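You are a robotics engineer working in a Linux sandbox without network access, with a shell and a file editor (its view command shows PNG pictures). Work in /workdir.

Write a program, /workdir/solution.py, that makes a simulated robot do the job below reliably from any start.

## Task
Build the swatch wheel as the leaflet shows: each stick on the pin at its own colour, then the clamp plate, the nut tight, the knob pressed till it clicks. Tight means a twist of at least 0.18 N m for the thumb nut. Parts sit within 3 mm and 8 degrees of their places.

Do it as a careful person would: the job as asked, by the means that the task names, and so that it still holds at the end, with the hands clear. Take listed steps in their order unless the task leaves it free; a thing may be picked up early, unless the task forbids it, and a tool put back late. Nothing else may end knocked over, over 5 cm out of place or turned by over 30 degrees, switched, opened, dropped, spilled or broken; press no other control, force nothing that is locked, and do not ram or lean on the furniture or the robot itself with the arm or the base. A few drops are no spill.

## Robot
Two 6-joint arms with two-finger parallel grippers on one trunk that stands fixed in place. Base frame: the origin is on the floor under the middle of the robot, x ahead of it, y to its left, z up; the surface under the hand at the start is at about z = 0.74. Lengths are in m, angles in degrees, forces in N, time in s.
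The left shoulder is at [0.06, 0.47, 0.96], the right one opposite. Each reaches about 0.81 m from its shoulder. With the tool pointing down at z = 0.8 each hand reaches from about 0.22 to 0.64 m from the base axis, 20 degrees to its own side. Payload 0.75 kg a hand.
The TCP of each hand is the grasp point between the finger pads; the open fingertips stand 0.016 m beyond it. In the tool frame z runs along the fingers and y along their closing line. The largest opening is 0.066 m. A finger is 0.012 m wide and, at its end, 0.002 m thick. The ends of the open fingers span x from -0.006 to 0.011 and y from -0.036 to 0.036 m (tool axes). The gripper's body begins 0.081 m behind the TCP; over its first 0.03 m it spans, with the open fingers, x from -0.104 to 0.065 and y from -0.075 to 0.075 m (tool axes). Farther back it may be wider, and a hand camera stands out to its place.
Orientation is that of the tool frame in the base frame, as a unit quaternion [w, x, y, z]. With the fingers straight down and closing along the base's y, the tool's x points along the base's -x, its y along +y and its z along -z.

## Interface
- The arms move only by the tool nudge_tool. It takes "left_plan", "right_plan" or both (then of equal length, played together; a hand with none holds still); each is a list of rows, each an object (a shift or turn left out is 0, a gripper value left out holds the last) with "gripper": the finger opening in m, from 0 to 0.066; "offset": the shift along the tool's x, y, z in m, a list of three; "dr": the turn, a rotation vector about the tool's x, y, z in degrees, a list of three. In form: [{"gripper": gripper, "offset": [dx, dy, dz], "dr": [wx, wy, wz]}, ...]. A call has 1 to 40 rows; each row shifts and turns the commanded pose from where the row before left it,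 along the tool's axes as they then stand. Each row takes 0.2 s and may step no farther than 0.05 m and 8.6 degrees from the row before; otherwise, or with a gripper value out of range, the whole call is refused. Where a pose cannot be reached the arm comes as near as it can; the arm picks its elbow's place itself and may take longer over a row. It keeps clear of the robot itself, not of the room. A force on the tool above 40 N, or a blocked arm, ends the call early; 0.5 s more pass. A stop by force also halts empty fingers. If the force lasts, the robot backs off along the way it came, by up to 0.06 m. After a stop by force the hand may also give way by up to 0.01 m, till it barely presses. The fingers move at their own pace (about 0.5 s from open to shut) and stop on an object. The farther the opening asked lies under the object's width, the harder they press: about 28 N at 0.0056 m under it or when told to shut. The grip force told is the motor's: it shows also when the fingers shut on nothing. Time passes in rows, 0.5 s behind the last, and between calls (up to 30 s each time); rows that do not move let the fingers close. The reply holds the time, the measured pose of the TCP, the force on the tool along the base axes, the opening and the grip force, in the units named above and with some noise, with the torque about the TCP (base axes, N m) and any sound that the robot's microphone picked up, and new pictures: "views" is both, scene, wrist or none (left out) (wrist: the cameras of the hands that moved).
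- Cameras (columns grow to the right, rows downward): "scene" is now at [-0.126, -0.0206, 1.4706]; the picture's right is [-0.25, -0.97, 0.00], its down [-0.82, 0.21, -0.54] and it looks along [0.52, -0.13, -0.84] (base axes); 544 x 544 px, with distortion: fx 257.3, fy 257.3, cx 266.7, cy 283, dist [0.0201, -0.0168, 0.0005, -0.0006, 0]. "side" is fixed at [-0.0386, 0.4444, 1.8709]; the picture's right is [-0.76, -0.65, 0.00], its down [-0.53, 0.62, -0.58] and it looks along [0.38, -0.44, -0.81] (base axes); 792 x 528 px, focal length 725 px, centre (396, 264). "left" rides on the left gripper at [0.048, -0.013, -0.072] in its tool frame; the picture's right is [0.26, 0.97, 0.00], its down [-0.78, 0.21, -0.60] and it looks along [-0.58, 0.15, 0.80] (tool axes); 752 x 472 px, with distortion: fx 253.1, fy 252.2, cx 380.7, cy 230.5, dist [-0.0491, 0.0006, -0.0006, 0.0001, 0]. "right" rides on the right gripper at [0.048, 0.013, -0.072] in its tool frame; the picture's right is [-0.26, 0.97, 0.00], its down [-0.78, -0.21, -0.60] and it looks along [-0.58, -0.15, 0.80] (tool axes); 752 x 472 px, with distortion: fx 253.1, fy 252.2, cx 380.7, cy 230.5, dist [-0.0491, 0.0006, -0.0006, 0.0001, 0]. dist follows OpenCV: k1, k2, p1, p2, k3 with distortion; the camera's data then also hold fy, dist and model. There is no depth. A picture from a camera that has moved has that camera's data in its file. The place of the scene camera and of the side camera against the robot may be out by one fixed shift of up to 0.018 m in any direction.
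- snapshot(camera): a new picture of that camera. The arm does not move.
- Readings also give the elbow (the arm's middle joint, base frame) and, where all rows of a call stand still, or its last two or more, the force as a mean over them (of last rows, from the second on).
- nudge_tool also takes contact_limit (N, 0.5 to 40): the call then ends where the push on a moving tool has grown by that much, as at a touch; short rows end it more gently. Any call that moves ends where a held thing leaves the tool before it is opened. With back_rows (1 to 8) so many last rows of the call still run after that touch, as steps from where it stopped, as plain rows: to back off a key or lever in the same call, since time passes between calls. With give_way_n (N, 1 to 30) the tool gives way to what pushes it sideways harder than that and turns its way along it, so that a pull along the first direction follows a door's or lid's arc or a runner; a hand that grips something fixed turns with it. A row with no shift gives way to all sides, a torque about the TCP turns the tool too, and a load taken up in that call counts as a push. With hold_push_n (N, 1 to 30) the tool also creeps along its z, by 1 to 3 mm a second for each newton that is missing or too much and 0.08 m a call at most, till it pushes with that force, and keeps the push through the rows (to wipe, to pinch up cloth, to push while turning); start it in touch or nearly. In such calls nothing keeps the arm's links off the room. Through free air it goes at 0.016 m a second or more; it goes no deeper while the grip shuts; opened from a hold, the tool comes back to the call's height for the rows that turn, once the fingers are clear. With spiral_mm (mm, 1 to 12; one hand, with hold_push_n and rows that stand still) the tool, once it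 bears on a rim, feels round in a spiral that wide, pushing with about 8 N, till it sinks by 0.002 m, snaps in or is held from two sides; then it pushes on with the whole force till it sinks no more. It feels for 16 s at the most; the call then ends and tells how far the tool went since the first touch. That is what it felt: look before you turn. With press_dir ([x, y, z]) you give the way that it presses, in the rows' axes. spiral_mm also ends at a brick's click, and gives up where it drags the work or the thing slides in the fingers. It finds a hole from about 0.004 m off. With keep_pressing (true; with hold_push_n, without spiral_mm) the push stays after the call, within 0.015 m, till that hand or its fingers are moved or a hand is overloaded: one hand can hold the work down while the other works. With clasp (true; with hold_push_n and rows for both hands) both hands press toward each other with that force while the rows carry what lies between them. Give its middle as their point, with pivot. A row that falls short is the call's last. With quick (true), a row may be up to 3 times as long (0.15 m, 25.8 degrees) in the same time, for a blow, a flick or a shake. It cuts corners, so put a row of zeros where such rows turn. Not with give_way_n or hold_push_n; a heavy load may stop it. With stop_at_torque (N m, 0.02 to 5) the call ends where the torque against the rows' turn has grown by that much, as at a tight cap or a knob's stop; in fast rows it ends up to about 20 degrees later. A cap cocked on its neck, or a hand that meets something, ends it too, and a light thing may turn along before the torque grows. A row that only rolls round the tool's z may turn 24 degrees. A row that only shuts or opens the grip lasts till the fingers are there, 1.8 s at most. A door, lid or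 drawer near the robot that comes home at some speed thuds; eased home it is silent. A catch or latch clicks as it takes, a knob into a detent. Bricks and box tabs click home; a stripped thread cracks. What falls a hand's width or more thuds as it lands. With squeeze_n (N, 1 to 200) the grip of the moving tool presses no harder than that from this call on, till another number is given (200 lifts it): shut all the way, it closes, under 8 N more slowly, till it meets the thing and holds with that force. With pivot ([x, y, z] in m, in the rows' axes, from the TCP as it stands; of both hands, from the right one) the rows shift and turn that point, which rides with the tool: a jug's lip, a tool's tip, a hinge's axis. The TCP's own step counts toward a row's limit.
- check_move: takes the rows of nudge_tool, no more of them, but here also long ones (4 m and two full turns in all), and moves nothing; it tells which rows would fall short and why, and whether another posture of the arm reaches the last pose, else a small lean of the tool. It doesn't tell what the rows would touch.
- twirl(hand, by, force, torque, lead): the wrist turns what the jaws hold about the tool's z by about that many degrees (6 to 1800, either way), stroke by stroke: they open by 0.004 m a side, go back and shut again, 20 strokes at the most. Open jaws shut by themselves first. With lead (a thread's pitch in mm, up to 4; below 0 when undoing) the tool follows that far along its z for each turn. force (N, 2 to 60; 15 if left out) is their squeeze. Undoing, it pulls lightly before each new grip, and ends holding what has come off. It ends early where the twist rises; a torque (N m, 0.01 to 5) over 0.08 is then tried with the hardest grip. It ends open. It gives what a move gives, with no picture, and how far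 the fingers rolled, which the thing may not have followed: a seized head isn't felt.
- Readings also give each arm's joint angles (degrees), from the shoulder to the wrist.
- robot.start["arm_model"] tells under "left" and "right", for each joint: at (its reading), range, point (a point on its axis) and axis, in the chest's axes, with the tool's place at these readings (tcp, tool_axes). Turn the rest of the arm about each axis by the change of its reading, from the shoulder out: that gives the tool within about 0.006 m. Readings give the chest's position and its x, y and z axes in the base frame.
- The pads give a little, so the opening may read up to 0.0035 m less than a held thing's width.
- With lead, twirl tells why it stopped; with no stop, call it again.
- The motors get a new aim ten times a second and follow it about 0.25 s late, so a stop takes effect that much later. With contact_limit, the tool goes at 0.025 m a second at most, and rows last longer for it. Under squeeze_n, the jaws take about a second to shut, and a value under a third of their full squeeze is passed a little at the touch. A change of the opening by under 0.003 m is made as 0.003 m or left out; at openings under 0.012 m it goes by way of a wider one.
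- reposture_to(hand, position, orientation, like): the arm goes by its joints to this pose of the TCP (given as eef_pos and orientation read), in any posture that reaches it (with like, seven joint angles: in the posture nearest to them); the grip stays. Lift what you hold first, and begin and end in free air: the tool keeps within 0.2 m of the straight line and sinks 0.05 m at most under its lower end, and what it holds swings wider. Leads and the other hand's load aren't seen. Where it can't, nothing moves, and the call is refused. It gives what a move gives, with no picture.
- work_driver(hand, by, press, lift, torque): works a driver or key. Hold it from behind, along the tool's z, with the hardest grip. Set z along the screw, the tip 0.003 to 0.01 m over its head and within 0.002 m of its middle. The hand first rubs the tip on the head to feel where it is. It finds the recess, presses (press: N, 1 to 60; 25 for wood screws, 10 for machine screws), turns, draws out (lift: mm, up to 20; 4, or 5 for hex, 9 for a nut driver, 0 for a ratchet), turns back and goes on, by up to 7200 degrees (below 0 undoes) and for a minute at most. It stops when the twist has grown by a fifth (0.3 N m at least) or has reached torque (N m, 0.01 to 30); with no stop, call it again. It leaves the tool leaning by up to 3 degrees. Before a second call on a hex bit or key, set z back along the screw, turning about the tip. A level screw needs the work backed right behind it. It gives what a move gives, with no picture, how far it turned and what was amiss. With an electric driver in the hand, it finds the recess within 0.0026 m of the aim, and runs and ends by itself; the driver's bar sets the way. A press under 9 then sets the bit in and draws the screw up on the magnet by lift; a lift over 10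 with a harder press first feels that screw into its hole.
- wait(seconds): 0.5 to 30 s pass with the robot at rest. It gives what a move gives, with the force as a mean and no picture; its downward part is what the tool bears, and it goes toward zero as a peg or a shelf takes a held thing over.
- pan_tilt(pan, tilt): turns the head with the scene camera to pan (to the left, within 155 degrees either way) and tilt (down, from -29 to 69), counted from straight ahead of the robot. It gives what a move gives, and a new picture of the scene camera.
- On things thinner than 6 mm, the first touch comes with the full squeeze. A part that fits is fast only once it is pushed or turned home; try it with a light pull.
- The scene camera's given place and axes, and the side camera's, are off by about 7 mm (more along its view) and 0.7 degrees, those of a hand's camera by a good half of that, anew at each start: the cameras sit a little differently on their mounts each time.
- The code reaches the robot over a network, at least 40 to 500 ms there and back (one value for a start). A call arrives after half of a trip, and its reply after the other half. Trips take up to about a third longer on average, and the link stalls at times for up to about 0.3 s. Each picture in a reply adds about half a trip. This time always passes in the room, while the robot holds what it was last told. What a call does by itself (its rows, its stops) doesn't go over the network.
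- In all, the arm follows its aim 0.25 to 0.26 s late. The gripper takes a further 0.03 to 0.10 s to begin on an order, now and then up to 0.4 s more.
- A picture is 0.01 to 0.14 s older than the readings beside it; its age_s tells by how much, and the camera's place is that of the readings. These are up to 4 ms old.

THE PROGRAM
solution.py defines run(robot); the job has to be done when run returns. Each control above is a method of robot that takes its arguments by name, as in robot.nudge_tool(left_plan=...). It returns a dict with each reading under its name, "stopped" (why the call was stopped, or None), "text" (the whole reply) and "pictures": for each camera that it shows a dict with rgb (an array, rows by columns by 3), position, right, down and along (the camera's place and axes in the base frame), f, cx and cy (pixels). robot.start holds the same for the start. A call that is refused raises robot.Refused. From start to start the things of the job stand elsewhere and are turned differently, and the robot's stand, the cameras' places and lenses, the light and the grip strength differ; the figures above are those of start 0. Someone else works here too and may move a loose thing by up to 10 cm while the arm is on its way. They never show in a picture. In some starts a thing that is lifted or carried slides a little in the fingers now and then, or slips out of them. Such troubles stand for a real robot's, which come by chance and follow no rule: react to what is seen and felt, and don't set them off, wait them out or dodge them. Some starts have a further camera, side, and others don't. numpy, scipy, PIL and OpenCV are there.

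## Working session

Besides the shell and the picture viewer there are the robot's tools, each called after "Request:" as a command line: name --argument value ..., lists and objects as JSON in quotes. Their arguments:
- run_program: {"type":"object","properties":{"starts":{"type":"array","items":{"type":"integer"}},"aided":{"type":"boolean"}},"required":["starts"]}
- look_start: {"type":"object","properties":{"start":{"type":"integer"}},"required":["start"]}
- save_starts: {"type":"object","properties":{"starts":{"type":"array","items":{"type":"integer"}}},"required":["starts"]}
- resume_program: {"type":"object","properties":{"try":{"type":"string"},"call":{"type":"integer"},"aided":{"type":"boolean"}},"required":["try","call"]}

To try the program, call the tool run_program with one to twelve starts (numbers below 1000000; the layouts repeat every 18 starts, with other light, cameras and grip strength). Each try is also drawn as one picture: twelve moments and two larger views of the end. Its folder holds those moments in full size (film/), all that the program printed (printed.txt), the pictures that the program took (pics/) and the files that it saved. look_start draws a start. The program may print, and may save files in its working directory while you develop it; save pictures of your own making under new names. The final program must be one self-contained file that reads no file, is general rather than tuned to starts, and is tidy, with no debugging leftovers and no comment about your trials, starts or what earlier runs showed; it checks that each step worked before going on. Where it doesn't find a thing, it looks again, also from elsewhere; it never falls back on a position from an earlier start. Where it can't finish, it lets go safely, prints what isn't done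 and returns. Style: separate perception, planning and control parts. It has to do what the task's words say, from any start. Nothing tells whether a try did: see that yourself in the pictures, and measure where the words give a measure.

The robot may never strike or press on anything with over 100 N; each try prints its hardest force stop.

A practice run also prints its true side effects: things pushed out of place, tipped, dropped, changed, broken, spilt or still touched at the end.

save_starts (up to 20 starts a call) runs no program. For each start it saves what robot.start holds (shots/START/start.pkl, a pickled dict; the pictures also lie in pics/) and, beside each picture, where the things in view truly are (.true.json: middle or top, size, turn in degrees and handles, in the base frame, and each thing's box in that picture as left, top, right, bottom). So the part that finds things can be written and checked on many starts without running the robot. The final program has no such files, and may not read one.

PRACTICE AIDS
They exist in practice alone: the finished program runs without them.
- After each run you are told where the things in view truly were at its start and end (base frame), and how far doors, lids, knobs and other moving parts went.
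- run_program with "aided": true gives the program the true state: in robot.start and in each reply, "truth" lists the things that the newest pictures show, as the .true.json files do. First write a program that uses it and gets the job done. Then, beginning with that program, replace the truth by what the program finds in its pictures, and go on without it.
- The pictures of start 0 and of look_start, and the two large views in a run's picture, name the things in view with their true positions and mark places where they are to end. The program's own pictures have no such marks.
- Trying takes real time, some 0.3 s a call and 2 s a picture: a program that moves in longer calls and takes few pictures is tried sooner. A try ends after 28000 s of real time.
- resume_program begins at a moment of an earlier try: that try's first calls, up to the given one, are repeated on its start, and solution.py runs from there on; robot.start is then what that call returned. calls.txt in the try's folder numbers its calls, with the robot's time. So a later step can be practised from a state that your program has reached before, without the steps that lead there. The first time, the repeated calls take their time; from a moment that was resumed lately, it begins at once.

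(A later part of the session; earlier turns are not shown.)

Request:
run_program --starts '[0,1,3,4,6,9,10,11,12,13,14,15]' --aided true

```text
start 0: the program ran to its end; ended at 896 s after 536 calls; force stops 0; side effects: none; picture: runs/021_start0/film.png
truly, at the start (base frame, m): swatch wheel base middle [0.546, -0.109, 0.784], turned 180.0 degrees; swatch stick middle [0.495, -0.36, 0.759], turned -180.0 degrees; swatch stick middle [0.509, 0.19, 0.759], turned -180.0 degrees; swatch stick middle [0.495, -0.29, 0.759], turned -180.0 degrees; swatch stick middle [0.509, 0.12, 0.759], turned -180.0 degrees; swatch stick middle [0.495, -0.43, 0.759], turned -180.0 degrees; swatch stick middle [0.508, 0.225, 0.759], turned -180.0 degrees; swatch stick middle [0.495, -0.325, 0.759], turned -180.0 degrees; swatch stick middle [0.509, 0.085, 0.759], turned -180.0 degrees; swatch stick middle [0.495, -0.395, 0.759], turned -180.0 degrees; swatch stick middle [0.509, 0.155, 0.759], turned -180.0 degrees; clamp plate middle [0.628, 0.13, 0.756], turned -112.0 degrees; thumb nut middle [0.62, -0.334, 0.752], turned 38.0 degrees; gem knob middle [0.616, -0.514, 0.752], turned -162.0 degrees; right swatch board middle [0.545, -0.36, 0.748], turned -90.0 degrees; left swatch board middle [0.558, 0.156, 0.748], turned -90.0 degrees
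truly, at the end (base frame, m): swatch wheel base middle [0.312, -0.008, 0.784], turned 176.0 degrees; swatch stick middle [0.308, -0.077, 0.786], turned -94.0 degrees; swatch stick middle [0.268, -0.062, 0.786], turned -129.0 degrees; swatch stick middle [0.245, -0.025, 0.786], turned -165.0 degrees; swatch stick middle [0.247, 0.017, 0.786], turned 159.0 degrees; swatch stick middle [0.274, 0.05, 0.786], turned 123.0 degrees; swatch stick middle [0.316, 0.061, 0.786], turned 86.0 degrees; swatch stick middle [0.357, 0.046, 0.786], turned 50.0 degrees; swatch stick middle [0.379, 0.009, 0.786], turned 14.0 degrees; swatch stick middle [0.377, -0.033, 0.786], turned -21.0 degrees; swatch stick middle [0.35, -0.066, 0.786], turned -57.0 degrees; clamp plate middle [0.312, -0.008, 0.797], turned -142.0 degrees; thumb nut middle [0.312, -0.008, 0.812], turned 41.0 degrees; gem knob middle [0.312, -0.008, 0.833], turned -95.0 degrees; right swatch board middle [0.545, -0.36, 0.748], turned -90.0 degrees; left swatch board middle [0.558, 0.155, 0.748], turned -90.0 degrees
  [529 887] r 2 [311.2  -2.8 847.1] e [ 0.2  0.1  0.5  0.  -0.7  0.1] q [61 39 73  2 64  0] F [2.4, 3.6, 13.1] g 22.6 27 tw 0.00 heard: snap
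  [530 888] r 2 [311.1  -2.9 847.3] e [ 0.  -1.4 -0.4 -0.   0.  -0.1] q [61 39 73  2 64  0] F [-4.9, -7.2, -3.4] g 22.6 28 tw -0.02
  [531 890] r 1 [310.8  -3.9 847.3] e [ 0.  -1.4 -0.4 -0.1 -0.2 -0. ] q [61 39 73  2 64  0] F [-4.0, -7.8, -0.9] g 32.6 0 tw 0.01
  [532 891] r 5 [310.5  -3.6 880.1] e [ 0.1 -3.  -0.3 -0.3 -0.2  0.5] q [61 36 70  2 70  0] F [-0.4, 0.2, -6.6] g 32.6 0 tw -0.01
  [533 892] r 1 [311.   -3.1 882.8] e [ 0.1 -2.8 -0.3 -0.2 -0.1  0.5] q [61 36 70  2 70  0] F [4.9, 10.0, -1.6] g 65.7 0 tw -0.01
  [534] picture
    find_wheel True -> [312.2  -1.8 784. ] tilt(-0.0 0.1) yaw -90.8 s0.95 n193
    height_on_post gem knob -> 0.03869891054792829
# recover
  [535 894] r 1 [311.   -3.1 882.8] e [ 0.1 -2.8 -0.3 -0.2 -0.1  0.5] q [61 36 70  2 70  0] F [5.4, 10.7, -2.7] g 65.7 0 tw -0.04
  [536 896] r repost [ 351.3 -459.7  900.5] e None q [  1  -6 129   2  54   1] F [9.2, 0.2, -1.5] g 65.7 0 tw -0.04
The swatch wheel is built.
cpu 95

start 1: the program ran to its end; ended at 810 s after 537 calls; force stops 0; side effects: none; picture: runs/021_start1/film.png
truly, at the start (base frame, m): swatch wheel base middle [0.586, 0.042, 0.784], turned 93.0 degrees; swatch stick middle [0.501, -0.264, 0.759], turned -176.0 degrees; swatch stick middle [0.497, 0.298, 0.759], turned -176.0 degrees; swatch stick middle [0.497, -0.194, 0.759], turned -176.0 degrees; swatch stick middle [0.502, 0.228, 0.759], turned -176.0 degrees; swatch stick middle [0.505, -0.333, 0.759], turned -176.0 degrees; swatch stick middle [0.495, 0.333, 0.759], turned -176.0 degrees; swatch stick middle [0.499, -0.229, 0.759], turned -176.0 degrees; swatch stick middle [0.505, 0.194, 0.759], turned -176.0 degrees; swatch stick middle [0.503, -0.298, 0.759], turned -176.0 degrees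; swatch stick middle [0.5, 0.263, 0.759], turned -176.0 degrees; clamp plate middle [0.627, 0.237, 0.756], turned -85.0 degrees; thumb nut middle [0.623, -0.181, 0.752], turned 0.0 degrees; gem knob middle [0.59, -0.322, 0.758], turned 81.0 degrees; left swatch board middle [0.549, 0.267, 0.748], turned -86.0 degrees; right swatch board middle [0.55, -0.26, 0.748], turned -86.0 degrees
truly, at the end (base frame, m): swatch wheel base middle [0.299, 0.017, 0.784], turned 66.0 degrees; swatch stick middle [0.236, 0.045, 0.786], turned 157.0 degrees; swatch stick middle [0.263, 0.077, 0.786], turned 121.0 degrees; swatch stick middle [0.306, 0.086, 0.786], turned 84.0 degrees; swatch stick middle [0.344, 0.069, 0.786], turned 48.0 degrees; swatch stick middle [0.366, 0.033, 0.786], turned 12.0 degrees; swatch stick middle [0.362, -0.01, 0.786], turned -23.0 degrees; swatch stick middle [0.334, -0.042, 0.786], turned -59.0 degrees; swatch stick middle [0.293, -0.052, 0.786], turned -95.0 degrees; swatch stick middle [0.253, -0.035, 0.786], turned -131.0 degrees; swatch stick middle [0.231, 0.002, 0.786], turned -167.0 degrees; clamp plate middle [0.299, 0.017, 0.797], turned -151.0 degrees; thumb nut middle [0.299, 0.017, 0.812], turned -20.0 degrees; gem knob middle [0.299, 0.017, 0.833], turned 125.0 degrees; right swatch board middle [0.55, -0.261, 0.748], turned -86.0 degrees; left swatch board middle [0.549, 0.267, 0.748], turned -86.0 degrees
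 4.0] g 0.0 23 tw 0.00
  [530 801] r 2 [297.5  19.9 863.4] e [ 0.1 -0.2  0.4  0.3 -0.7  0. ] q [63 44 60  4 75 -2] F [3.0, 5.0, 11.3] g 0.0 24 tw 0.03
  [531 802] r 2 [297.6  20.6 863.5] e [ 0.   0.2  0.5  0.3 -0.8  0. ] q [63 44 60  4 74 -2] F [3.5, 7.0, 16.6] g 0.0 24 tw 0.04
  [532 803] r 2 [297.6  20.6 862.7] e [ 0.   0.4  0.8  0.3 -1.1 -0. ] q [63 44 61  4 74 -2] F [4.2, 5.4, 18.9] g 0.0 23 tw 0.03 heard: snap
  [533 804] r 2 [297.6  20.4 864.7] e [ 0.  -1.4 -0.1 -0.1 -0.5  0. ] q [63 43 61  4 74 -2] F [-5.5, -10.4, -2.5] g 0.0 24 tw 0.03
  [534 806] r 4 [297.6  20.2 887.1] e [ 0.  -2.9 -0.7 -0.1  0.2  0.1] q [63 42 58  4 78 -2] F [-0.7, -1.7, -5.3] g 0.0 24 tw 0.01
  [535 807] r 1 [298.1  20.  887.5] e [ 0.  -2.8 -0.7  0.1  0.2  0. ] q [63 42 58  3 78 -2] F [0.0, -1.0, -5.8] g 66.0 0 tw -0.04
# recover
  [536 808] r 1 [298.1  20.  887.5] e [ 0.  -2.8 -0.7  0.1  0.2  0. ] q [63 42 58  3 78 -2] F [-0.1, -1.1, -5.2] g 66.0 0 tw 0.00
  [537 810] r repost [ 352.5 -459.5  900.5] e None q [  0  -5 128   5  55  -4] F [9.0, 0.1, -1.5] g 66.0 0 tw 0.03
The swatch wheel is built.
cpu 87

start 3: the program ran to its end; ended at 833 s after 517 calls; force stops 0; side effects: none; picture: runs/021_start3/film.png
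truly, at the start (base frame, m): swatch wheel base middle [0.575, -0.033, 0.784], turned -161.0 degrees; swatch stick middle [0.495, -0.26, 0.759], turned -180.0 degrees; swatch stick middle [0.496, 0.295, 0.759], turned -180.0 degrees; swatch stick middle [0.495, -0.19, 0.759], turned -180.0 degrees; swatch stick middle [0.496, 0.225, 0.759], turned -180.0 degrees; swatch stick middle [0.495, -0.33, 0.759], turned -180.0 degrees; swatch stick middle [0.496, 0.33, 0.759], turned -180.0 degrees; swatch stick middle [0.495, -0.225, 0.759], turned -180.0 degrees; swatch stick middle [0.496, 0.19, 0.759], turned -180.0 degrees; swatch stick middle [0.495, -0.295, 0.759], turned -180.0 degrees; swatch stick middle [0.496, 0.26, 0.759], turned -180.0 degrees; clamp plate middle [0.627, 0.213, 0.756], turned 150.0 degrees; thumb nut middle [0.625, -0.202, 0.752], turned 57.0 degrees; gem knob middle [0.534, -0.435, 0.752], turned -95.0 degrees
truly, at the end (base frame, m): swatch wheel base middle [0.311, -0.01, 0.784], turned -155.0 degrees; swatch stick middle [0.34, -0.073, 0.786], turned -65.0 degrees; swatch stick middle [0.298, -0.078, 0.786], turned -100.0 degrees; swatch stick middle [0.26, -0.057, 0.786], turned -137.0 degrees; swatch stick middle [0.242, -0.018, 0.786], turned -173.0 degrees; swatch stick middle [0.251, 0.024, 0.786], turned 151.0 degrees; swatch stick middle [0.281, 0.053, 0.786], turned 115.0 degrees; swatch stick middle [0.324, 0.059, 0.786], turned 79.0 degrees; swatch stick middle [0.362, 0.037, 0.786], turned 43.0 degrees; swatch stick middle [0.38, -0.002, 0.786], turned 6.0 degrees; swatch stick middle [0.371, -0.043, 0.786], turned -28.0 degrees; clamp plate middle [0.311, -0.01, 0.797], turned 78.0 degrees; thumb nut middle [0.311,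 -0.01, 0.812], turned 35.0 degrees; gem knob middle [0.311, -0.01, 0.833], turned -40.0 degrees; left swatch board middle [0.545, 0.26, 0.748], turned -90.0 degrees; right swatch board middle [0.545, -0.26, 0.748], turned -90.0 degrees
0.07
  [510 824] r 2 [312.7 -11.6 846.9] e [ 0.1  0.3  0.2  0.2 -0.3 -0.2] q [58 38 74  8 67 -4] F [3.6, 2.1, 14.1] g 22.6 33 tw -0.02 heard: snap
  [511 825] r 2 [312.6 -11.8 847. ] e [ 0.  -1.5 -0.3  0.  -0.2 -0.1] q [58 38 74  8 67 -4] F [-5.7, -7.5, -6.4] g 22.6 33 tw -0.00
  [512 826] r 1 [312.7 -11.9 847.1] e [ 0.  -1.4 -0.3  0.  -0.2 -0.1] q [58 38 74  8 67 -4] F [0.8, 1.1, -0.1] g 32.5 0 tw 0.00
  [513 828] r 5 [312.8 -12.1 880.1] e [-0.  -2.8 -0.6 -0.   0.1  0.1] q [58 36 71  8 72 -3] F [0.4, -0.8, -5.5] g 32.5 0 tw -0.01
  [514 829] r 1 [313.2 -12.2 881.2] e [-0.  -2.8 -0.5  0.1  0.   0.2] q [58 36 71  8 72 -3] F [4.2, 4.8, -3.7] g 65.5 0 tw 0.02
  [515] picture
    find_wheel True -> [313.4 -10.1 783.9] tilt(0.1 0.1) yaw -65.8 s0.95 n196
    height_on_post gem knob -> 0.039112467893598346
# recover
  [516 830] r 1 [313.2 -12.2 881.2] e [-0.  -2.8 -0.5  0.1  0.   0.2] q [58 36 71  8 72 -3] F [3.7, 5.7, -4.2] g 65.5 0 tw 0.01
  [517 833] r repost [ 352.7 -459.7  901.2] e None q [ -3  -4 126   7  59  -6] F [8.8, -0.5, 0.1] g 65.5 0 tw -0.01
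The swatch wheel is built.
cpu 70

start 4: the program ran to its end; ended at 769 s after 537 calls; force stops 0; side effects: none; picture: runs/021_start4/film.png
truly, at the start (base frame, m): swatch wheel base middle [0.57, -0.015, 0.784], turned -88.0 degrees; swatch stick middle [0.508, -0.256, 0.759], turned -179.0 degrees; swatch stick middle [0.496, 0.295, 0.759], turned 180.0 degrees; swatch stick middle [0.507, -0.186, 0.759], turned -179.0 degrees; swatch stick middle [0.496, 0.225, 0.759], turned 180.0 degrees; swatch stick middle [0.509, -0.326, 0.759], turned -179.0 degrees; swatch stick middle [0.496, 0.33, 0.759], turned 180.0 degrees; swatch stick middle [0.507, -0.221, 0.759], turned -179.0 degrees; swatch stick middle [0.496, 0.19, 0.759], turned 180.0 degrees; swatch stick middle [0.508, -0.291, 0.759], turned -179.0 degrees; swatch stick middle [0.496, 0.26, 0.759], turned 180.0 degrees; clamp plate middle [0.627, 0.232, 0.756], turned 88.0 degrees; thumb nut middle [0.62, -0.188, 0.752], turned -152.0 degrees; gem knob middle [0.576, -0.41, 0.752], turned -26.0 degrees; left swatch board middle [0.545, 0.26, 0.748], turned -90.0 degrees; right swatch board middle [0.557, -0.256, 0.748], turned -89.0 degrees
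truly, at the end (base frame, m): swatch wheel base middle [0.304, -0.003, 0.784], turned -107.0 degrees; swatch stick middle [0.371, -0.023, 0.786], turned -17.0 degrees; swatch stick middle [0.347, -0.059, 0.786], turned -52.0 degrees; swatch stick middle [0.306, -0.073, 0.786], turned -89.0 degrees; swatch stick middle [0.265, -0.06, 0.786], turned -124.0 degrees; swatch stick middle [0.239, -0.026, 0.786], turned -161.0 degrees; swatch stick middle [0.238, 0.017, 0.786], turned 164.0 degrees; swatch stick middle [0.262, 0.052, 0.786], turned 127.0 degrees; swatch stick middle [0.303, 0.066, 0.786], turned 92.0 degrees; swatch stick middle [0.344, 0.054, 0.786], turned 56.0 degrees; swatch stick middle [0.369, 0.02, 0.786], turned 20.0 degrees; clamp plate middle [0.304, -0.004, 0.797], turned 30.0 degrees; thumb nut middle [0.304, -0.003, 0.812], turned -175.0 degrees; gem knob middle [0.304, -0.003, 0.833], turned 29.0 degrees; left swatch board middle [0.545, 0.26, 0.748], turned -90.0 degrees; right swatch board middle [0.557, -0.256, 0.748], turned -89.0 degrees
 2.1, 4.4] g 0.0 25 tw 0.05
  [530 760] r 2 [303.6  -3.6 863.1] e [ 0.1 -0.1 -0.5  0.3  0.2  0.2] q [62 41 66  0 73  0] F [0.2, 1.9, 3.6] g 0.0 26 tw 0.06
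  [531 761] r 2 [303.7  -3.1 863. ] e [ 0.1  0.1 -0.1  0.2 -0.3  0.2] q [62 41 65  0 73  0] F [1.9, 3.8, 10.1] g 0.0 26 tw -0.00
  [532 762] r 2 [303.7  -3.2 862. ] e [ 0.1  0.5 -0.2  0.2 -0.4  0.2] q [62 41 66  0 73  0] F [2.1, 2.3, 15.4] g 0.0 26 tw 0.01 heard: snap
  [533 763] r 2 [303.9  -3.6 862. ] e [ 0.  -1.5 -0.4  0.1 -0.  -0. ] q [62 41 66  0 73  0] F [3.5, 6.9, -0.3] g 0.0 25 tw -0.03
  [534 764] r 4 [303.3  -4.2 885.4] e [ 0.  -2.4 -1.4  0.   0.8 -0. ] q [62 39 64  0 76  0] F [-0.7, -0.9, -5.1] g 0.0 26 tw 0.03
  [535 766] r 1 [304.   -2.4 889. ] e [ 0.  -2.3 -0.9  0.   0.6 -0. ] q [62 39 64  0 76  0] F [1.2, 3.8, -3.5] g 65.9 0 tw 0.00
# recover
  [536 766] r 1 [303.9  -2.6 889. ] e [ 0.  -2.3 -0.8 -0.   0.5 -0. ] q [62 39 64  0 76  0] F [1.1, 1.3, -3.2] g 65.9 0 tw 0.00
  [537 768] r repost [ 352.4 -458.8  901. ] e None q [  3  -4 127   0  56   3] F [7.4, 1.0, -1.6] g 65.9 0 tw -0.01
The swatch wheel is built.
cpu 68

start 6: the program ran to its end; ended at 756 s after 536 calls; force stops 1, the hardest at 54 N; side effects: none; picture: runs/021_start6/film.png
truly, at the start (base frame, m): swatch wheel base middle [0.572, -0.036, 0.784], turned 63.0 degrees; swatch stick middle [0.495, -0.31, 0.759], turned 180.0 degrees; swatch stick middle [0.49, 0.24, 0.759], turned -160.0 degrees; swatch stick middle [0.495, -0.24, 0.759], turned 180.0 degrees; swatch stick middle [0.514, 0.174, 0.759], turned -160.0 degrees; swatch stick middle [0.495, -0.38, 0.759], turned 180.0 degrees; swatch stick middle [0.478, 0.273, 0.759], turned -160.0 degrees; swatch stick middle [0.495, -0.275, 0.759], turned 180.0 degrees; swatch stick middle [0.526, 0.141, 0.759], turned -160.0 degrees; swatch stick middle [0.495, -0.345, 0.759], turned 180.0 degrees; swatch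 stick middle [0.502, 0.207, 0.759], turned -160.0 degrees; clamp plate middle [0.6, 0.243, 0.756], turned -70.0 degrees; thumb nut middle [0.6, -0.27, 0.752], turned -90.0 degrees; gem knob middle [0.525, -0.45, 0.752], turned -110.0 degrees; left swatch board middle [0.548, 0.224, 0.748], turned -70.0 degrees; right swatch board middle [0.545, -0.31, 0.748], turned -90.0 degrees
truly, at the end (base frame, m): swatch wheel base middle [0.307, 0.005, 0.784], turned 21.0 degrees; swatch stick middle [0.282, 0.07, 0.786], turned 110.0 degrees; swatch stick middle [0.324, 0.072, 0.786], turned 75.0 degrees; swatch stick middle [0.36, 0.049, 0.786], turned 39.0 degrees; swatch stick middle [0.376, 0.009, 0.786], turned 3.0 degrees; swatch stick middle [0.365, -0.032, 0.786], turned -32.0 degrees; swatch stick middle [0.332, -0.059, 0.786], turned -68.0 degrees; swatch stick middle [0.289, -0.062, 0.786], turned -105.0 degrees; swatch stick middle [0.252, -0.038, 0.786], turned -141.0 degrees; swatch stick middle [0.237, 0.002, 0.786], turned -178.0 degrees; swatch stick middle [0.248, 0.043, 0.786], turned 147.0 degrees; clamp plate middle [0.306, 0.005, 0.797], turned -119.0 degrees; thumb nut middle [0.307, 0.005, 0.812], turned -95.0 degrees; gem knob middle [0.307, 0.005, 0.833], turned -49.0 degrees; right swatch board middle [0.545, -0.31, 0.748], turned -90.0 degrees; left swatch board middle [0.548, 0.224, 0.748], turned -70.0 degrees
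8, -8.8, -1.2] g 0.0 0 tw 0.04 heard: snap stops so far: 1, the hardest at 54 N stopped in row 3 (right hand): the force on the tool passed its limit at 54 N (the readings are from after the stop); the commanded pose is now the measured one
  [532 751] r 2 [317.7   6.2 864.8] e [-0.1 -1.6  0.2  0.1 -0.4 -0.3] q [60 42 64  3 74 -5] F [-1.2, -1.6, -4.4] g 0.0 0 tw 0.01 stops so far: 1, the hardest at 54 N
  [533 752] r 4 [318.4   8.6 901. ] e [-0.1 -1.5 -0.6  0.   0.4 -0.2] q [60 39 61  3 77 -5] F [-0.6, -0.8, -5.9] g 0.0 0 tw 0.01 stops so far: 1, the hardest at 54 N
  [534 753] r 1 [318.4   8.6 901. ] e [-0.1 -1.5 -0.6  0.   0.4 -0.2] q [60 39 61  3 77 -5] F [0.4, 2.6, -4.2] g 65.5 0 tw 0.00 stops so far: 1, the hardest at 54 N
# recover
  [535 754] r 1 [318.4   8.6 901. ] e [-0.1 -1.5 -0.6  0.   0.4 -0.2] q [60 39 61  3 77 -5] F [1.6, 2.5, -3.4] g 65.5 0 tw 0.02 stops so far: 1, the hardest at 54 N
  [536 756] r repost [ 352.5 -458.8  901.1] e None q [ -1  -3 125   3  60  -7] F [9.1, 0.5, -1.1] g 65.5 0 tw 0.00 stops so far: 1, the hardest at 54 N
The swatch wheel is built.
cpu 72

start 9: the program ran to its end; ended at 860 s after 551 calls; force stops 1, the hardest at 53 N; side effects: none; picture: runs/021_start9/film.png
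truly, at the start (base frame, m): swatch wheel base middle [0.584, -0.099, 0.784], turned 89.0 degrees; swatch stick middle [0.495, -0.36, 0.759], turned -180.0 degrees; swatch stick middle [0.506, 0.216, 0.759], turned 173.0 degrees; swatch stick middle [0.495, -0.29, 0.759], turned -180.0 degrees; swatch stick middle [0.498, 0.147, 0.759], turned 173.0 degrees; swatch stick middle [0.495, -0.43, 0.759], turned -180.0 degrees; swatch stick middle [0.511, 0.251, 0.759], turned 173.0 degrees; swatch stick middle [0.495, -0.325, 0.759], turned -180.0 degrees; swatch stick middle [0.494, 0.112, 0.759], turned 173.0 degrees; swatch stick middle [0.495, -0.395, 0.759], turned -180.0 degrees; swatch stick middle [0.502, 0.182, 0.759], turned 173.0 degrees; clamp plate middle [0.629, 0.152, 0.756], turned 44.0 degrees; thumb nut middle [0.611, -0.276, 0.752], turned 31.0 degrees; gem knob middle [0.553, -0.487, 0.752], turned -131.0 degrees; right swatch board middle [0.545, -0.36, 0.748], turned -90.0 degrees; left swatch board middle [0.552, 0.176, 0.748], turned -97.0 degrees
truly, at the end (base frame, m): swatch wheel base middle [0.311, -0.002, 0.784], turned 85.0 degrees; swatch stick middle [0.243, 0.004, 0.786], turned 175.0 degrees; swatch stick middle [0.259, 0.043, 0.786], turned 139.0 degrees; swatch stick middle [0.296, 0.065, 0.786], turned 102.0 degrees; swatch stick middle [0.338, 0.061, 0.786], turned 67.0 degrees; swatch stick middle [0.37, 0.033, 0.786], turned 31.0 degrees; swatch stick middle [0.38, -0.008, 0.786], turned -5.0 degrees; swatch stick middle [0.363, -0.048, 0.786], turned -41.0 degrees; swatch stick middle [0.327, -0.07, 0.786], turned -77.0 degrees; swatch stick middle [0.283, -0.066, 0.786], turned -113.0 degrees; swatch stick middle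 [0.252, -0.038, 0.786], turned -149.0 degrees; clamp plate middle [0.311, -0.003, 0.797], turned -1.0 degrees; thumb nut middle [0.311, -0.002, 0.812], turned 30.0 degrees; gem knob middle [0.311, -0.002, 0.833], turned -71.0 degrees; right swatch board middle [0.545, -0.36, 0.748], turned -90.0 degrees; left swatch board middle [0.551, 0.176, 0.748], turned -97.0 degrees
 -1.7, -0.1] g 0.2 0 tw 0.01 stops so far: 1, the hardest at 53 N stopped in row 3 (right hand): the force on the tool passed its limit at 53 N (the readings are from after the stop); the commanded pose is now the measured one
  [547 855] r 2 [312.6   5.  865.9] e [ 0.  -1.5  0.2  0.2 -0.6 -0. ] q [62 41 66  0 71 -1] F [2.7, 5.0, -2.2] g 0.0 0 tw -0.03 heard: snap stops so far: 1, the hardest at 53 N
  [548 856] r 4 [313.9   6.9 903. ] e [ 0.  -1.5 -0.3  0.3 -0.   0. ] q [62 38 63  0 75 -1] F [-0.3, 0.0, -5.4] g 0.0 0 tw -0.00 stops so far: 1, the hardest at 53 N
  [549 857] r 1 [313.9   6.9 903.6] e [ 0.  -1.6 -0.   0.3 -0.4  0. ] q [62 38 63  0 75 -1] F [-1.1, -1.1, -5.2] g 66.0 0 tw 0.03 stops so far: 1, the hardest at 53 N
# recover
  [550 858] r 1 [313.9   6.9 903.6] e [ 0.  -1.6 -0.   0.3 -0.4  0. ] q [62 38 63  0 75 -1] F [-0.5, 0.0, -5.4] g 66.0 0 tw 0.01 stops so far: 1, the hardest at 53 N
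  [551 860] r repost [ 353.  -459.4  901.8] e None q [  2  -4 126   0  57   2] F [9.3, 0.8, -0.7] g 66.0 0 tw 0.04 stops so far: 1, the hardest at 53 N
The swatch wheel is built.
cpu 88

start 10: the program ran to its end; ended at 1409 s after 1116 calls; force stops 0; side effects: none; picture: runs/021_start10/film.png
truly, at the start (base frame, m): swatch wheel base middle [0.573, 0.079, 0.784], turned -142.0 degrees; swatch stick middle [0.495, -0.21, 0.759], turned 180.0 degrees; swatch stick middle [0.516, 0.36, 0.759], turned 175.0 degrees; swatch stick middle [0.495, -0.14, 0.759], turned 180.0 degrees; swatch stick middle [0.509, 0.291, 0.759], turned 175.0 degrees; swatch stick middle [0.495, -0.28, 0.759], turned 180.0 degrees; swatch stick middle [0.519, 0.395, 0.759], turned 175.0 degrees; swatch stick middle [0.495, -0.175, 0.759], turned 180.0 degrees; swatch stick middle [0.506, 0.256, 0.759], turned 175.0 degrees; swatch stick middle [0.495, -0.245, 0.759], turned 180.0 degrees; swatch stick middle [0.513, 0.325, 0.759], turned 175.0 degrees; clamp plate middle [0.617, 0.316, 0.756], turned -95.0 degrees; thumb nut middle [0.576, -0.181, 0.752], turned 100.0 degrees; gem knob middle [0.567, -0.355, 0.752], turned 96.0 degrees; right swatch board middle [0.545, -0.21, 0.748], turned -90.0 degrees
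truly, at the end (base frame, m): swatch wheel base middle [0.316, 0.006, 0.784], turned -136.0 degrees; swatch stick middle [0.495, -0.21, 0.759], turned 180.0 degrees; swatch stick middle [0.516, 0.36, 0.759], turned 175.0 degrees; swatch stick middle [0.495, -0.14, 0.759], turned 180.0 degrees; swatch stick middle [0.509, 0.291, 0.759], turned 175.0 degrees; swatch stick middle [0.495, -0.28, 0.759], turned 180.0 degrees; swatch stick middle [0.519, 0.395, 0.759], turned 175.0 degrees; swatch stick middle [0.495, -0.175, 0.759], turned 180.0 degrees; swatch stick middle [0.506, 0.256, 0.759], turned 175.0 degrees; swatch stick middle [0.495, -0.245, 0.759], turned 180.0 degrees; swatch stick middle [0.513, 0.325, 0.759], turned 175.0 degrees; clamp plate middle [0.617, 0.316, 0.756], turned -95.0 degrees; thumb nut middle [0.576, -0.181, 0.752], turned 100.0 degrees; gem knob middle [0.567, -0.355, 0.752], turned 96.0 degrees; left swatch board middle [0.562, 0.321, 0.748], turned -95.0 degrees; right swatch board middle [0.545, -0.21, 0.748], turned -90.0 degrees
855.3] e [ 0.2 -3.2  0.7  0.1 -0.7  0. ] q [62 44 61  0 76 16] F [-2.2, 4.6, -4.7] g 65.9 0 tw -0.02
  [1113] picture
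    find_wheel False -> [317.9   5.7 783.7] tilt(0.0 0.0) yaw -46.7 s1.00 n324
Stopping: the wheel cannot be brought within reach
# recover
  [1114 1405] l 1 [309.3  -7.4 855.3] e [ 0.2 -3.2  0.7  0.1 -0.7  0. ] q [62 44 61  0 76 16] F [-2.9, 4.3, -4.5] g 65.9 0 tw -0.01
  [1115 1406] l 4 [309.7  -7.6 872.5] e [ 0.3 -2.9 -0.6 -0.   0.3  0.3] q [62 44 59  0 79 16] F [-2.2, 3.0, -6.1] g 65.9 0 tw -0.03
  [1116 1409] l repost [352.4 460.  901.6] e None q [  2  -4 126  -1  58   0] F [8.8, -0.9, -0.2] g 65.9 0 tw -0.02
Not done: the red stick is not fitted; the orange stick is not fitted; the yellow stick is not fitted; the green stick is not fitted; the teal stick is not fitted; the blue stick is not fitted; the purple stick is not fitted; the pink stick is not fitted; the brown stick is not fitted; the black stick is not fitted; the clamp plate is not fitted; the thumb nut is not fitted; the gem knob is not fitted; the nut is not tight; the knob has not clicked
cpu 143

start 11: the program ran to its end; ended at 879 s after 507 calls; force stops 0; side effects: none; picture: runs/021_start11/film.png
truly, at the start (base frame, m): swatch wheel base middle [0.554, -0.09, 0.784], turned -100.0 degrees; swatch stick middle [0.495, -0.36, 0.759], turned 180.0 degrees; swatch stick middle [0.514, 0.198, 0.759], turned 170.0 degrees; swatch stick middle [0.495, -0.29, 0.759], turned 180.0 degrees; swatch stick middle [0.502, 0.129, 0.759], turned 170.0 degrees; swatch stick middle [0.495, -0.43, 0.759], turned 180.0 degrees; swatch stick middle [0.52, 0.233, 0.759], turned 170.0 degrees; swatch stick middle [0.495, -0.325, 0.759], turned 180.0 degrees; swatch stick middle [0.496, 0.095, 0.759], turned 170.0 degrees; swatch stick middle [0.495, -0.395, 0.759], turned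 180.0 degrees; swatch stick middle [0.508, 0.164, 0.759], turned 170.0 degrees; clamp plate middle [0.611, 0.146, 0.756], turned -100.0 degrees; thumb nut middle [0.601, -0.299, 0.752], turned -127.0 degrees; gem knob middle [0.611, -0.5, 0.752], turned -144.0 degrees; left swatch board middle [0.557, 0.155, 0.748], turned -100.0 degrees; right swatch board middle [0.545, -0.36, 0.748], turned -90.0 degrees
truly, at the end (base frame, m): swatch wheel base middle [0.307, -0.024, 0.784], turned -109.0 degrees; swatch stick middle [0.373, -0.046, 0.786], turned -20.0 degrees; swatch stick middle [0.347, -0.08, 0.786], turned -55.0 degrees; swatch stick middle [0.307, -0.093, 0.786], turned -91.0 degrees; swatch stick middle [0.266, -0.079, 0.786], turned -127.0 degrees; swatch stick middle [0.241, -0.044, 0.786], turned -163.0 degrees; swatch stick middle [0.241, -0.001, 0.786], turned 161.0 degrees; swatch stick middle [0.268, 0.033, 0.786], turned 124.0 degrees; swatch stick middle [0.308, 0.045, 0.786], turned 89.0 degrees; swatch stick middle [0.349, 0.032, 0.786], turned 52.0 degrees; swatch stick middle [0.373, -0.003, 0.786], turned 18.0 degrees; clamp plate middle [0.307, -0.024, 0.797], turned -138.0 degrees; thumb nut middle [0.307, -0.024, 0.812], turned -139.0 degrees; gem knob middle [0.307, -0.024, 0.833], turned -79.0 degrees; right swatch board middle [0.545, -0.36, 0.748], turned -90.0 degrees; left swatch board middle [0.557, 0.155, 0.748], turned -100.0 degrees
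02
  [500 870] r 2 [307.4 -20.8 847.5] e [ 0.2  0.2  0.5  0.2 -1.1  0.3] q [62 39 73 -2 68  3] F [0.8, -0.3, 15.0] g 22.7 23 tw 0.01 heard: snap
  [501 871] r 2 [307.1 -21.4 846.5] e [-0.  -1.5 -0.6  0.1  0.2 -0.1] q [62 39 74 -2 68  4] F [3.8, 5.0, 2.6] g 22.7 24 tw -0.03
  [502 872] r 1 [307.4 -20.9 846.5] e [-0.  -1.6 -0.4  0.1  0.1 -0.1] q [62 39 73 -2 68  3] F [4.1, 7.2, 0.2] g 32.8 0 tw -0.03
  [503 874] r 5 [306.8 -20.9 880.1] e [ 0.  -2.7 -0.8 -0.1  0.2 -0.2] q [62 36 71 -2 73  3] F [-0.9, -1.0, -4.7] g 32.8 0 tw -0.02
  [504 875] r 1 [307.  -20.8 881.2] e [ 0.  -2.7 -0.5  0.  -0.1 -0.2] q [62 36 71 -2 73  3] F [-0.5, -2.0, -5.8] g 65.7 0 tw 0.01
  [505] picture
    find_wheel True -> [307.6 -21.3 783.5] tilt(0.0 0.1) yaw -17.6 s0.94 n199
    height_on_post gem knob -> 0.038700503333991665
# recover
  [506 877] r 1 [307.  -20.8 881.2] e [ 0.  -2.7 -0.5  0.  -0.1 -0.2] q [62 36 71 -2 73  3] F [-0.8, -2.1, -4.9] g 65.7 0 tw 0.01
  [507 879] r repost [ 352.7 -459.5  901.5] e None q [  4  -4 127  -3  56   7] F [8.7, 1.5, -0.8] g 65.7 0 tw -0.03
The swatch wheel is built.
cpu 85

start 12: the program ran to its end; ended at 750 s after 522 calls; force stops 0; side effects: none; picture: runs/021_start12/film.png
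truly, at the start (base frame, m): swatch wheel base middle [0.57, -0.039, 0.784], turned 162.0 degrees; swatch stick middle [0.506, -0.27, 0.759], turned -179.0 degrees; swatch stick middle [0.495, 0.293, 0.759], turned -177.0 degrees; swatch stick middle [0.504, -0.2, 0.759], turned -179.0 degrees; swatch stick middle [0.499, 0.223, 0.759], turned -177.0 degrees; swatch stick middle [0.507, -0.34, 0.759], turned -179.0 degrees; swatch stick middle [0.493, 0.328, 0.759], turned -177.0 degrees; swatch stick middle [0.505, -0.235, 0.759], turned -179.0 degrees; swatch stick middle [0.501, 0.188, 0.759], turned -177.0 degrees; swatch stick middle [0.506, -0.305, 0.759], turned -179.0 degrees; swatch stick middle [0.497, 0.258, 0.759], turned -177.0 degrees; clamp plate middle [0.613, 0.29, 0.756], turned 98.0 degrees; thumb nut middle [0.614, -0.207, 0.752], turned 21.0 degrees; gem knob middle [0.578, -0.276, 0.758], turned 7.0 degrees; left swatch board middle [0.546, 0.261, 0.748], turned -87.0 degrees; right swatch board middle [0.555, -0.269, 0.748], turned -89.0 degrees
truly, at the end (base frame, m): swatch wheel base middle [0.306, -0.014, 0.784], turned 115.0 degrees; swatch stick middle [0.243, -0.043, 0.786], turned -155.0 degrees; swatch stick middle [0.238, -0.001, 0.786], turned 169.0 degrees; swatch stick middle [0.258, 0.037, 0.786], turned 133.0 degrees; swatch stick middle [0.297, 0.054, 0.786], turned 97.0 degrees; swatch stick middle [0.34, 0.047, 0.786], turned 61.0 degrees; swatch stick middle [0.369, 0.015, 0.786], turned 26.0 degrees; swatch stick middle [0.374, -0.027, 0.786], turned -11.0 degrees; swatch stick middle [0.353, -0.064, 0.786], turned -47.0 degrees; swatch stick middle [0.314, -0.083, 0.786], turned -84.0 degrees; swatch stick middle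 [0.272, -0.074, 0.786], turned -119.0 degrees; clamp plate middle [0.306, -0.014, 0.797], turned 43.0 degrees; thumb nut middle [0.306, -0.014, 0.812], turned 13.0 degrees; gem knob middle [0.306, -0.014, 0.833], turned 50.0 degrees; right swatch board middle [0.555, -0.269, 0.748], turned -89.0 degrees; left swatch board middle [0.546, 0.261, 0.748], turned -87.0 degrees
 13.8] g 0.0 24 tw 0.05
  [515 742] r 2 [308.6  -4.7 863.1] e [ 0.1  0.4  0.4  0.2 -0.6  0.2] q [62 39 69 -1 70  0] F [3.9, 7.9, 17.2] g 0.0 24 tw 0.04
  [516 743] r 2 [308.7  -4.1 863.2] e [ 0.1  0.7  0.7  0.2 -0.8  0.1] q [62 39 70 -1 69  0] F [2.7, 6.3, 19.7] g 0.0 24 tw 0.01
  [517 744] r 2 [308.2  -4.5 862.7] e [ 0.1  1.2  0.6  0.1 -0.8  0.2] q [62 38 70 -1 69  0] F [2.6, 6.3, 22.5] g 0.0 24 tw 0.03 heard: snap
  [518 745] r 2 [308.6  -5.6 862.5] e [ 0.1 -1.5 -0.3 -0.1 -0.2  0.1] q [62 38 70 -1 69  0] F [-5.2, -9.3, -2.0] g 0.0 23 tw -0.02
  [519 746] r 4 [308.2  -6.2 887. ] e [ 0.1 -2.6 -0.8 -0.   0.1 -0. ] q [62 37 68 -1 73  0] F [2.3, 3.5, -3.9] g 0.0 23 tw -0.03
  [520 747] r 1 [308.4  -6.3 887.1] e [ 0.1 -2.6 -0.8 -0.   0.1 -0. ] q [62 37 68 -1 73 -1] F [-0.6, -1.9, -6.2] g 66.0 0 tw -0.01
# recover
  [521 748] r 1 [308.4  -6.3 887.1] e [ 0.1 -2.6 -0.8 -0.   0.1 -0. ] q [62 37 68 -1 73 -1] F [-0.8, -1.8, -6.2] g 66.0 0 tw 0.01
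  [522 750] r repost [ 351.9 -459.8  900.3] e None q [  2  -5 129  -1  54   2] F [9.4, 0.4, 0.1] g 66.0 0 tw 0.05
The swatch wheel is built.
cpu 63

start 13: the program ran to its end; ended at 900 s after 568 calls; force stops 0; side effects: none; picture: runs/021_start13/film.png
truly, at the start (base frame, m): swatch wheel base middle [0.577, -0.063, 0.784], turned -27.0 degrees; swatch stick middle [0.495, -0.31, 0.759], turned 180.0 degrees; swatch stick middle [0.496, 0.245, 0.759], turned 180.0 degrees; swatch stick middle [0.495, -0.24, 0.759], turned 180.0 degrees; swatch stick middle [0.496, 0.175, 0.759], turned 180.0 degrees; swatch stick middle [0.495, -0.38, 0.759], turned 180.0 degrees; swatch stick middle [0.496, 0.28, 0.759], turned 180.0 degrees; swatch stick middle [0.495, -0.275, 0.759], turned 180.0 degrees; swatch stick middle [0.496, 0.14, 0.759], turned 180.0 degrees; swatch stick middle [0.495, -0.345, 0.759], turned 180.0 degrees; swatch stick middle [0.496, 0.21, 0.759], turned 180.0 degrees; clamp plate middle [0.616, 0.164, 0.756], turned -31.0 degrees; thumb nut middle [0.588, -0.294, 0.752], turned -175.0 degrees; gem knob middle [0.57, -0.38, 0.758], turned 77.0 degrees; right swatch board middle [0.545, -0.31, 0.748], turned -90.0 degrees; left swatch board middle [0.545, 0.21, 0.748], turned -90.0 degrees
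truly, at the end (base frame, m): swatch wheel base middle [0.305, -0.004, 0.784], turned -63.0 degrees; swatch stick middle [0.367, 0.028, 0.786], turned 27.0 degrees; swatch stick middle [0.373, -0.015, 0.786], turned -9.0 degrees; swatch stick middle [0.354, -0.053, 0.786], turned -45.0 degrees; swatch stick middle [0.316, -0.072, 0.786], turned -81.0 degrees; swatch stick middle [0.273, -0.065, 0.786], turned -118.0 degrees; swatch stick middle [0.243, -0.035, 0.786], turned -153.0 degrees; swatch stick middle [0.237, 0.008, 0.786], turned 171.0 degrees; swatch stick middle [0.256, 0.045, 0.786], turned 135.0 degrees; swatch stick middle [0.294, 0.064, 0.786], turned 99.0 degrees; swatch stick middle [0.336, 0.058, 0.786], turned 63.0 degrees; clamp plate middle [0.305, -0.004, 0.797], turned -79.0 degrees; thumb nut middle [0.305, -0.004, 0.812], turned -168.0 degrees; gem knob middle [0.305, -0.004, 0.833], turned 125.0 degrees; right swatch board middle [0.545, -0.31, 0.748], turned -90.0 degrees; left swatch board middle [0.545, 0.21, 0.748], turned -90.0 degrees
.4, 4.7] g 0.0 21 tw 0.07
  [561 890] r 2 [310.4   0.8 862.9] e [ 0.3 -0.1  0.3  0.2 -0.2  0.5] q [62 42 65  0 74  0] F [4.9, 8.2, 13.4] g 0.0 21 tw -0.01
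  [562 891] r 2 [310.3   1.1 862.8] e [ 0.2  0.3  0.4  0.3 -0.3  0.4] q [62 41 65  0 74  0] F [5.7, 8.8, 17.2] g 0.0 21 tw 0.04
  [563 892] r 2 [310.    0.3 862.1] e [ 0.3  0.5  0.6  0.2 -0.7  0.5] q [62 41 66  0 73  0] F [3.5, 6.8, 18.1] g 0.0 20 tw 0.01 heard: snap
  [564 894] r 2 [309.9  -0.1 862. ] e [ 0.1 -1.5 -0.3 -0.  -0.1  0.1] q [62 41 66  0 73  0] F [-0.2, 1.3, 2.0] g 0.0 20 tw -0.01
  [565 895] r 4 [310.1  -1.  885.7] e [ 0.1 -2.8 -0.6  0.2 -0.1  0.1] q [62 40 63  0 77  0] F [-1.5, -1.5, -6.3] g 0.0 20 tw -0.04
  [566 896] r 1 [310.2  -0.6 887.1] e [ 0.1 -2.6 -0.6  0.2 -0.   0.1] q [62 40 63  0 77  0] F [3.9, 6.2, -3.8] g 65.6 0 tw -0.01
# recover
  [567 897] r 1 [310.2  -0.6 887.1] e [ 0.1 -2.6 -0.6  0.2 -0.   0.1] q [62 40 63  0 77  0] F [3.7, 6.3, -3.5] g 65.6 0 tw -0.03
  [568 900] r repost [ 351.3 -458.7  900.5] e None q [  1  -4 127   0  57   2] F [9.2, 0.6, 0.0] g 65.6 0 tw 0.03
The swatch wheel is built.
cpu 83

start 14: the program ran to its end; ended at 844 s after 567 calls; force stops 0; side effects: none; picture: runs/021_start14/film.png
truly, at the start (base frame, m): swatch wheel base middle [0.582, 0.059, 0.784], turned -25.0 degrees; swatch stick middle [0.495, -0.16, 0.759], turned -180.0 degrees; swatch stick middle [0.509, 0.403, 0.759], turned -173.0 degrees; swatch stick middle [0.495, -0.09, 0.759], turned -180.0 degrees; swatch stick middle [0.518, 0.333, 0.759], turned -173.0 degrees; swatch stick middle [0.495, -0.23, 0.759], turned -180.0 degrees; swatch stick middle [0.505, 0.438, 0.759], turned -173.0 degrees; swatch stick middle [0.495, -0.125, 0.759], turned -180.0 degrees; swatch stick middle [0.522, 0.299, 0.759], turned -173.0 degrees; swatch stick middle [0.495, -0.195, 0.759], turned -180.0 degrees; swatch stick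 middle [0.513, 0.368, 0.759], turned -173.0 degrees; clamp plate middle [0.627, 0.385, 0.756], turned -27.0 degrees; thumb nut middle [0.573, -0.105, 0.752], turned -14.0 degrees; gem knob middle [0.627, -0.295, 0.752], turned 3.0 degrees; right swatch board middle [0.545, -0.16, 0.748], turned -90.0 degrees
truly, at the end (base frame, m): swatch wheel base middle [0.324, 0.005, 0.784], turned -69.0 degrees; swatch stick middle [0.389, 0.031, 0.786], turned 21.0 degrees; swatch stick middle [0.391, -0.013, 0.786], turned -14.0 degrees; swatch stick middle [0.368, -0.049, 0.786], turned -51.0 degrees; swatch stick middle [0.328, -0.064, 0.786], turned -86.0 degrees; swatch stick middle [0.286, -0.054, 0.786], turned -123.0 degrees; swatch stick middle [0.259, -0.02, 0.786], turned -159.0 degrees; swatch stick middle [0.257, 0.023, 0.786], turned 165.0 degrees; swatch stick middle [0.28, 0.059, 0.786], turned 129.0 degrees; swatch stick middle [0.32, 0.074, 0.786], turned 93.0 degrees; swatch stick middle [0.361, 0.063, 0.786], turned 57.0 degrees; clamp plate middle [0.323, 0.005, 0.797], turned -119.0 degrees; thumb nut middle [0.324, 0.005, 0.812], turned -80.0 degrees; gem knob middle [0.324, 0.005, 0.833], turned 40.0 degrees; left swatch board middle [0.562, 0.374, 0.748], turned -83.0 degrees; right swatch board middle [0.545, -0.16, 0.748], turned -90.0 degrees
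4.1] g 0.0 25 tw 0.05
  [560 836] r 2 [327.7  10.2 863.7] e [ 0.  -0.3 -0.1  0.3  0.1  0.1] q [59 44 59  6 77  1] F [1.7, 2.8, 3.8] g 0.0 25 tw -0.01
  [561 837] r 2 [328.2  10.8 862.7] e [ 0.1  0.  -0.2  0.3  0.2  0.3] q [59 44 60  6 76  0] F [4.9, 8.1, 11.9] g 0.0 25 tw -0.01
  [562 838] r 2 [328.1  10.6 861.8] e [ 0.1  0.3 -0.1  0.2  0.   0.1] q [59 44 60  6 75  0] F [5.4, 7.5, 17.3] g 0.0 26 tw 0.00 heard: snap
  [563 839] r 2 [328.1  10.4 862. ] e [-0.  -1.1 -1.1  0.1  0.7  0.1] q [59 43 61  6 75  0] F [6.1, 11.7, 6.3] g 0.0 25 tw -0.00
  [564 840] r 4 [327.9   8.5 883. ] e [ 0.  -2.6 -1.4 -0.1  0.6  0.5] q [59 42 59  6 78  0] F [-1.2, -1.7, -5.8] g 0.0 25 tw 0.02
  [565 841] r 1 [328.    8.5 883.4] e [ 0.  -2.6 -1.3 -0.1  0.5  0.3] q [59 42 59  5 78  0] F [-0.5, 0.0, -6.2] g 65.6 0 tw -0.02
# recover
  [566 842] r 1 [328.    8.5 883.4] e [ 0.  -2.6 -1.3 -0.1  0.5  0.3] q [59 42 59  5 78  0] F [-0.5, 0.2, -4.9] g 65.6 0 tw -0.02
  [567 844] r repost [ 353.4 -458.8  902.2] e None q [ -2  -5 127   7  57  -2] F [9.8, -0.2, -0.9] g 65.6 0 tw -0.06
The swatch wheel is built.
cpu 97

start 15: the program ran to its end; ended at 1394 s after 1065 calls; force stops 0; side effects: none; picture: runs/021_start15/film.png
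truly, at the start (base frame, m): swatch wheel base middle [0.581, -0.009, 0.784], turned -24.0 degrees; swatch stick middle [0.499, -0.272, 0.759], turned 178.0 degrees; swatch stick middle [0.496, 0.295, 0.759], turned -180.0 degrees; swatch stick middle [0.501, -0.202, 0.759], turned 178.0 degrees; swatch stick middle [0.496, 0.225, 0.759], turned -180.0 degrees; swatch stick middle [0.497, -0.342, 0.759], turned 178.0 degrees; swatch stick middle [0.496, 0.33, 0.759], turned -180.0 degrees; swatch stick middle [0.5, -0.237, 0.759], turned 178.0 degrees; swatch stick middle [0.496, 0.19, 0.759], turned -180.0 degrees; swatch stick middle [0.498, -0.307, 0.759], turned 178.0 degrees; swatch stick middle [0.496, 0.26, 0.759], turned -180.0 degrees; clamp plate middle [0.621, 0.22, 0.756], turned 117.0 degrees; thumb nut middle [0.597, -0.24, 0.752], turned -110.0 degrees; gem knob middle [0.578, -0.444, 0.752], turned 170.0 degrees; left swatch board middle [0.545, 0.26, 0.748], turned -90.0 degrees
truly, at the end (base frame, m): swatch wheel base middle [0.308, -0.003, 0.784], turned -63.0 degrees; swatch stick middle [0.37, 0.029, 0.786], turned 26.0 degrees; swatch stick middle [0.376, -0.014, 0.786], turned -9.0 degrees; swatch stick middle [0.356, -0.051, 0.786], turned -45.0 degrees; swatch stick middle [0.318, -0.071, 0.786], turned -81.0 degrees; swatch stick middle [0.276, -0.064, 0.786], turned -118.0 degrees; swatch stick middle [0.245, -0.034, 0.786], turned -153.0 degrees; swatch stick middle [0.239, 0.009, 0.786], turned 171.0 degrees; swatch stick middle [0.259, 0.046, 0.786], turned 134.0 degrees; swatch stick middle [0.297, 0.065, 0.786], turned 98.0 degrees; swatch stick middle [0.339, 0.059, 0.786], turned 63.0 degrees; clamp plate middle [0.307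, -0.003, 0.797], turned 88.0 degrees; thumb nut middle [0.308, -0.003, 0.812], turned -92.0 degrees; gem knob middle [0.308, -0.003, 0.833], turned -128.0 degrees; right swatch board middle [0.549, -0.274, 0.748], turned -92.0 degrees; left swatch board middle [0.545, 0.26, 0.748], turned -90.0 degrees
.05
  [1058 1386] r 2 [315.3  -0.9 863.9] e [ 0.2 -0.1 -0.2  0.2 -0.1  0.4] q [63 44 61 -4 78  0] F [2.5, 2.6, 3.7] g 0.0 23 tw 0.03
  [1059 1387] r 2 [315.3  -0.4 863.7] e [ 0.2  0.1  0.1  0.1 -0.5  0.3] q [63 44 61 -4 78  0] F [3.3, 3.5, 11.9] g 0.0 23 tw -0.00
  [1060 1388] r 2 [315.   -0.5 862.5] e [ 0.1  0.3  0.3  0.1 -0.9  0.3] q [63 44 61 -4 78  0] F [3.8, 5.0, 17.3] g 0.0 23 tw 0.02 heard: snap
  [1061 1389] r 2 [315.3  -0.3 863.2] e [ 0.1 -1.4 -0.3 -0.  -0.1  0. ] q [63 44 61 -4 78  0] F [-5.3, -8.9, -1.7] g 0.0 23 tw 0.04
  [1062 1390] r 4 [314.7  -1.4 885.9] e [ 0.  -2.5 -1.3  0.   0.5  0.3] q [63 42 59 -4 81 -1] F [-0.1, -0.8, -4.8] g 0.0 23 tw -0.00
  [1063 1391] r 1 [315.2  -1.  888.3] e [ 0.1 -2.4 -1.  -0.   0.3  0.3] q [63 42 59 -4 81 -1] F [-1.1, -1.7, -4.8] g 65.9 0 tw 0.01
# recover
  [1064 1392] r 1 [315.2  -1.  888.3] e [ 0.1 -2.4 -1.  -0.   0.3  0.3] q [63 42 59 -4 81 -1] F [-0.9, -2.0, -5.8] g 65.9 0 tw -0.03
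  [1065 1394] r repost [ 353.3 -459.6  901.5] e None q [  4  -2 125  -5  59   5] F [8.4, 0.7, -1.0] g 65.9 0 tw -0.00
The swatch wheel is built.
cpu 140
```

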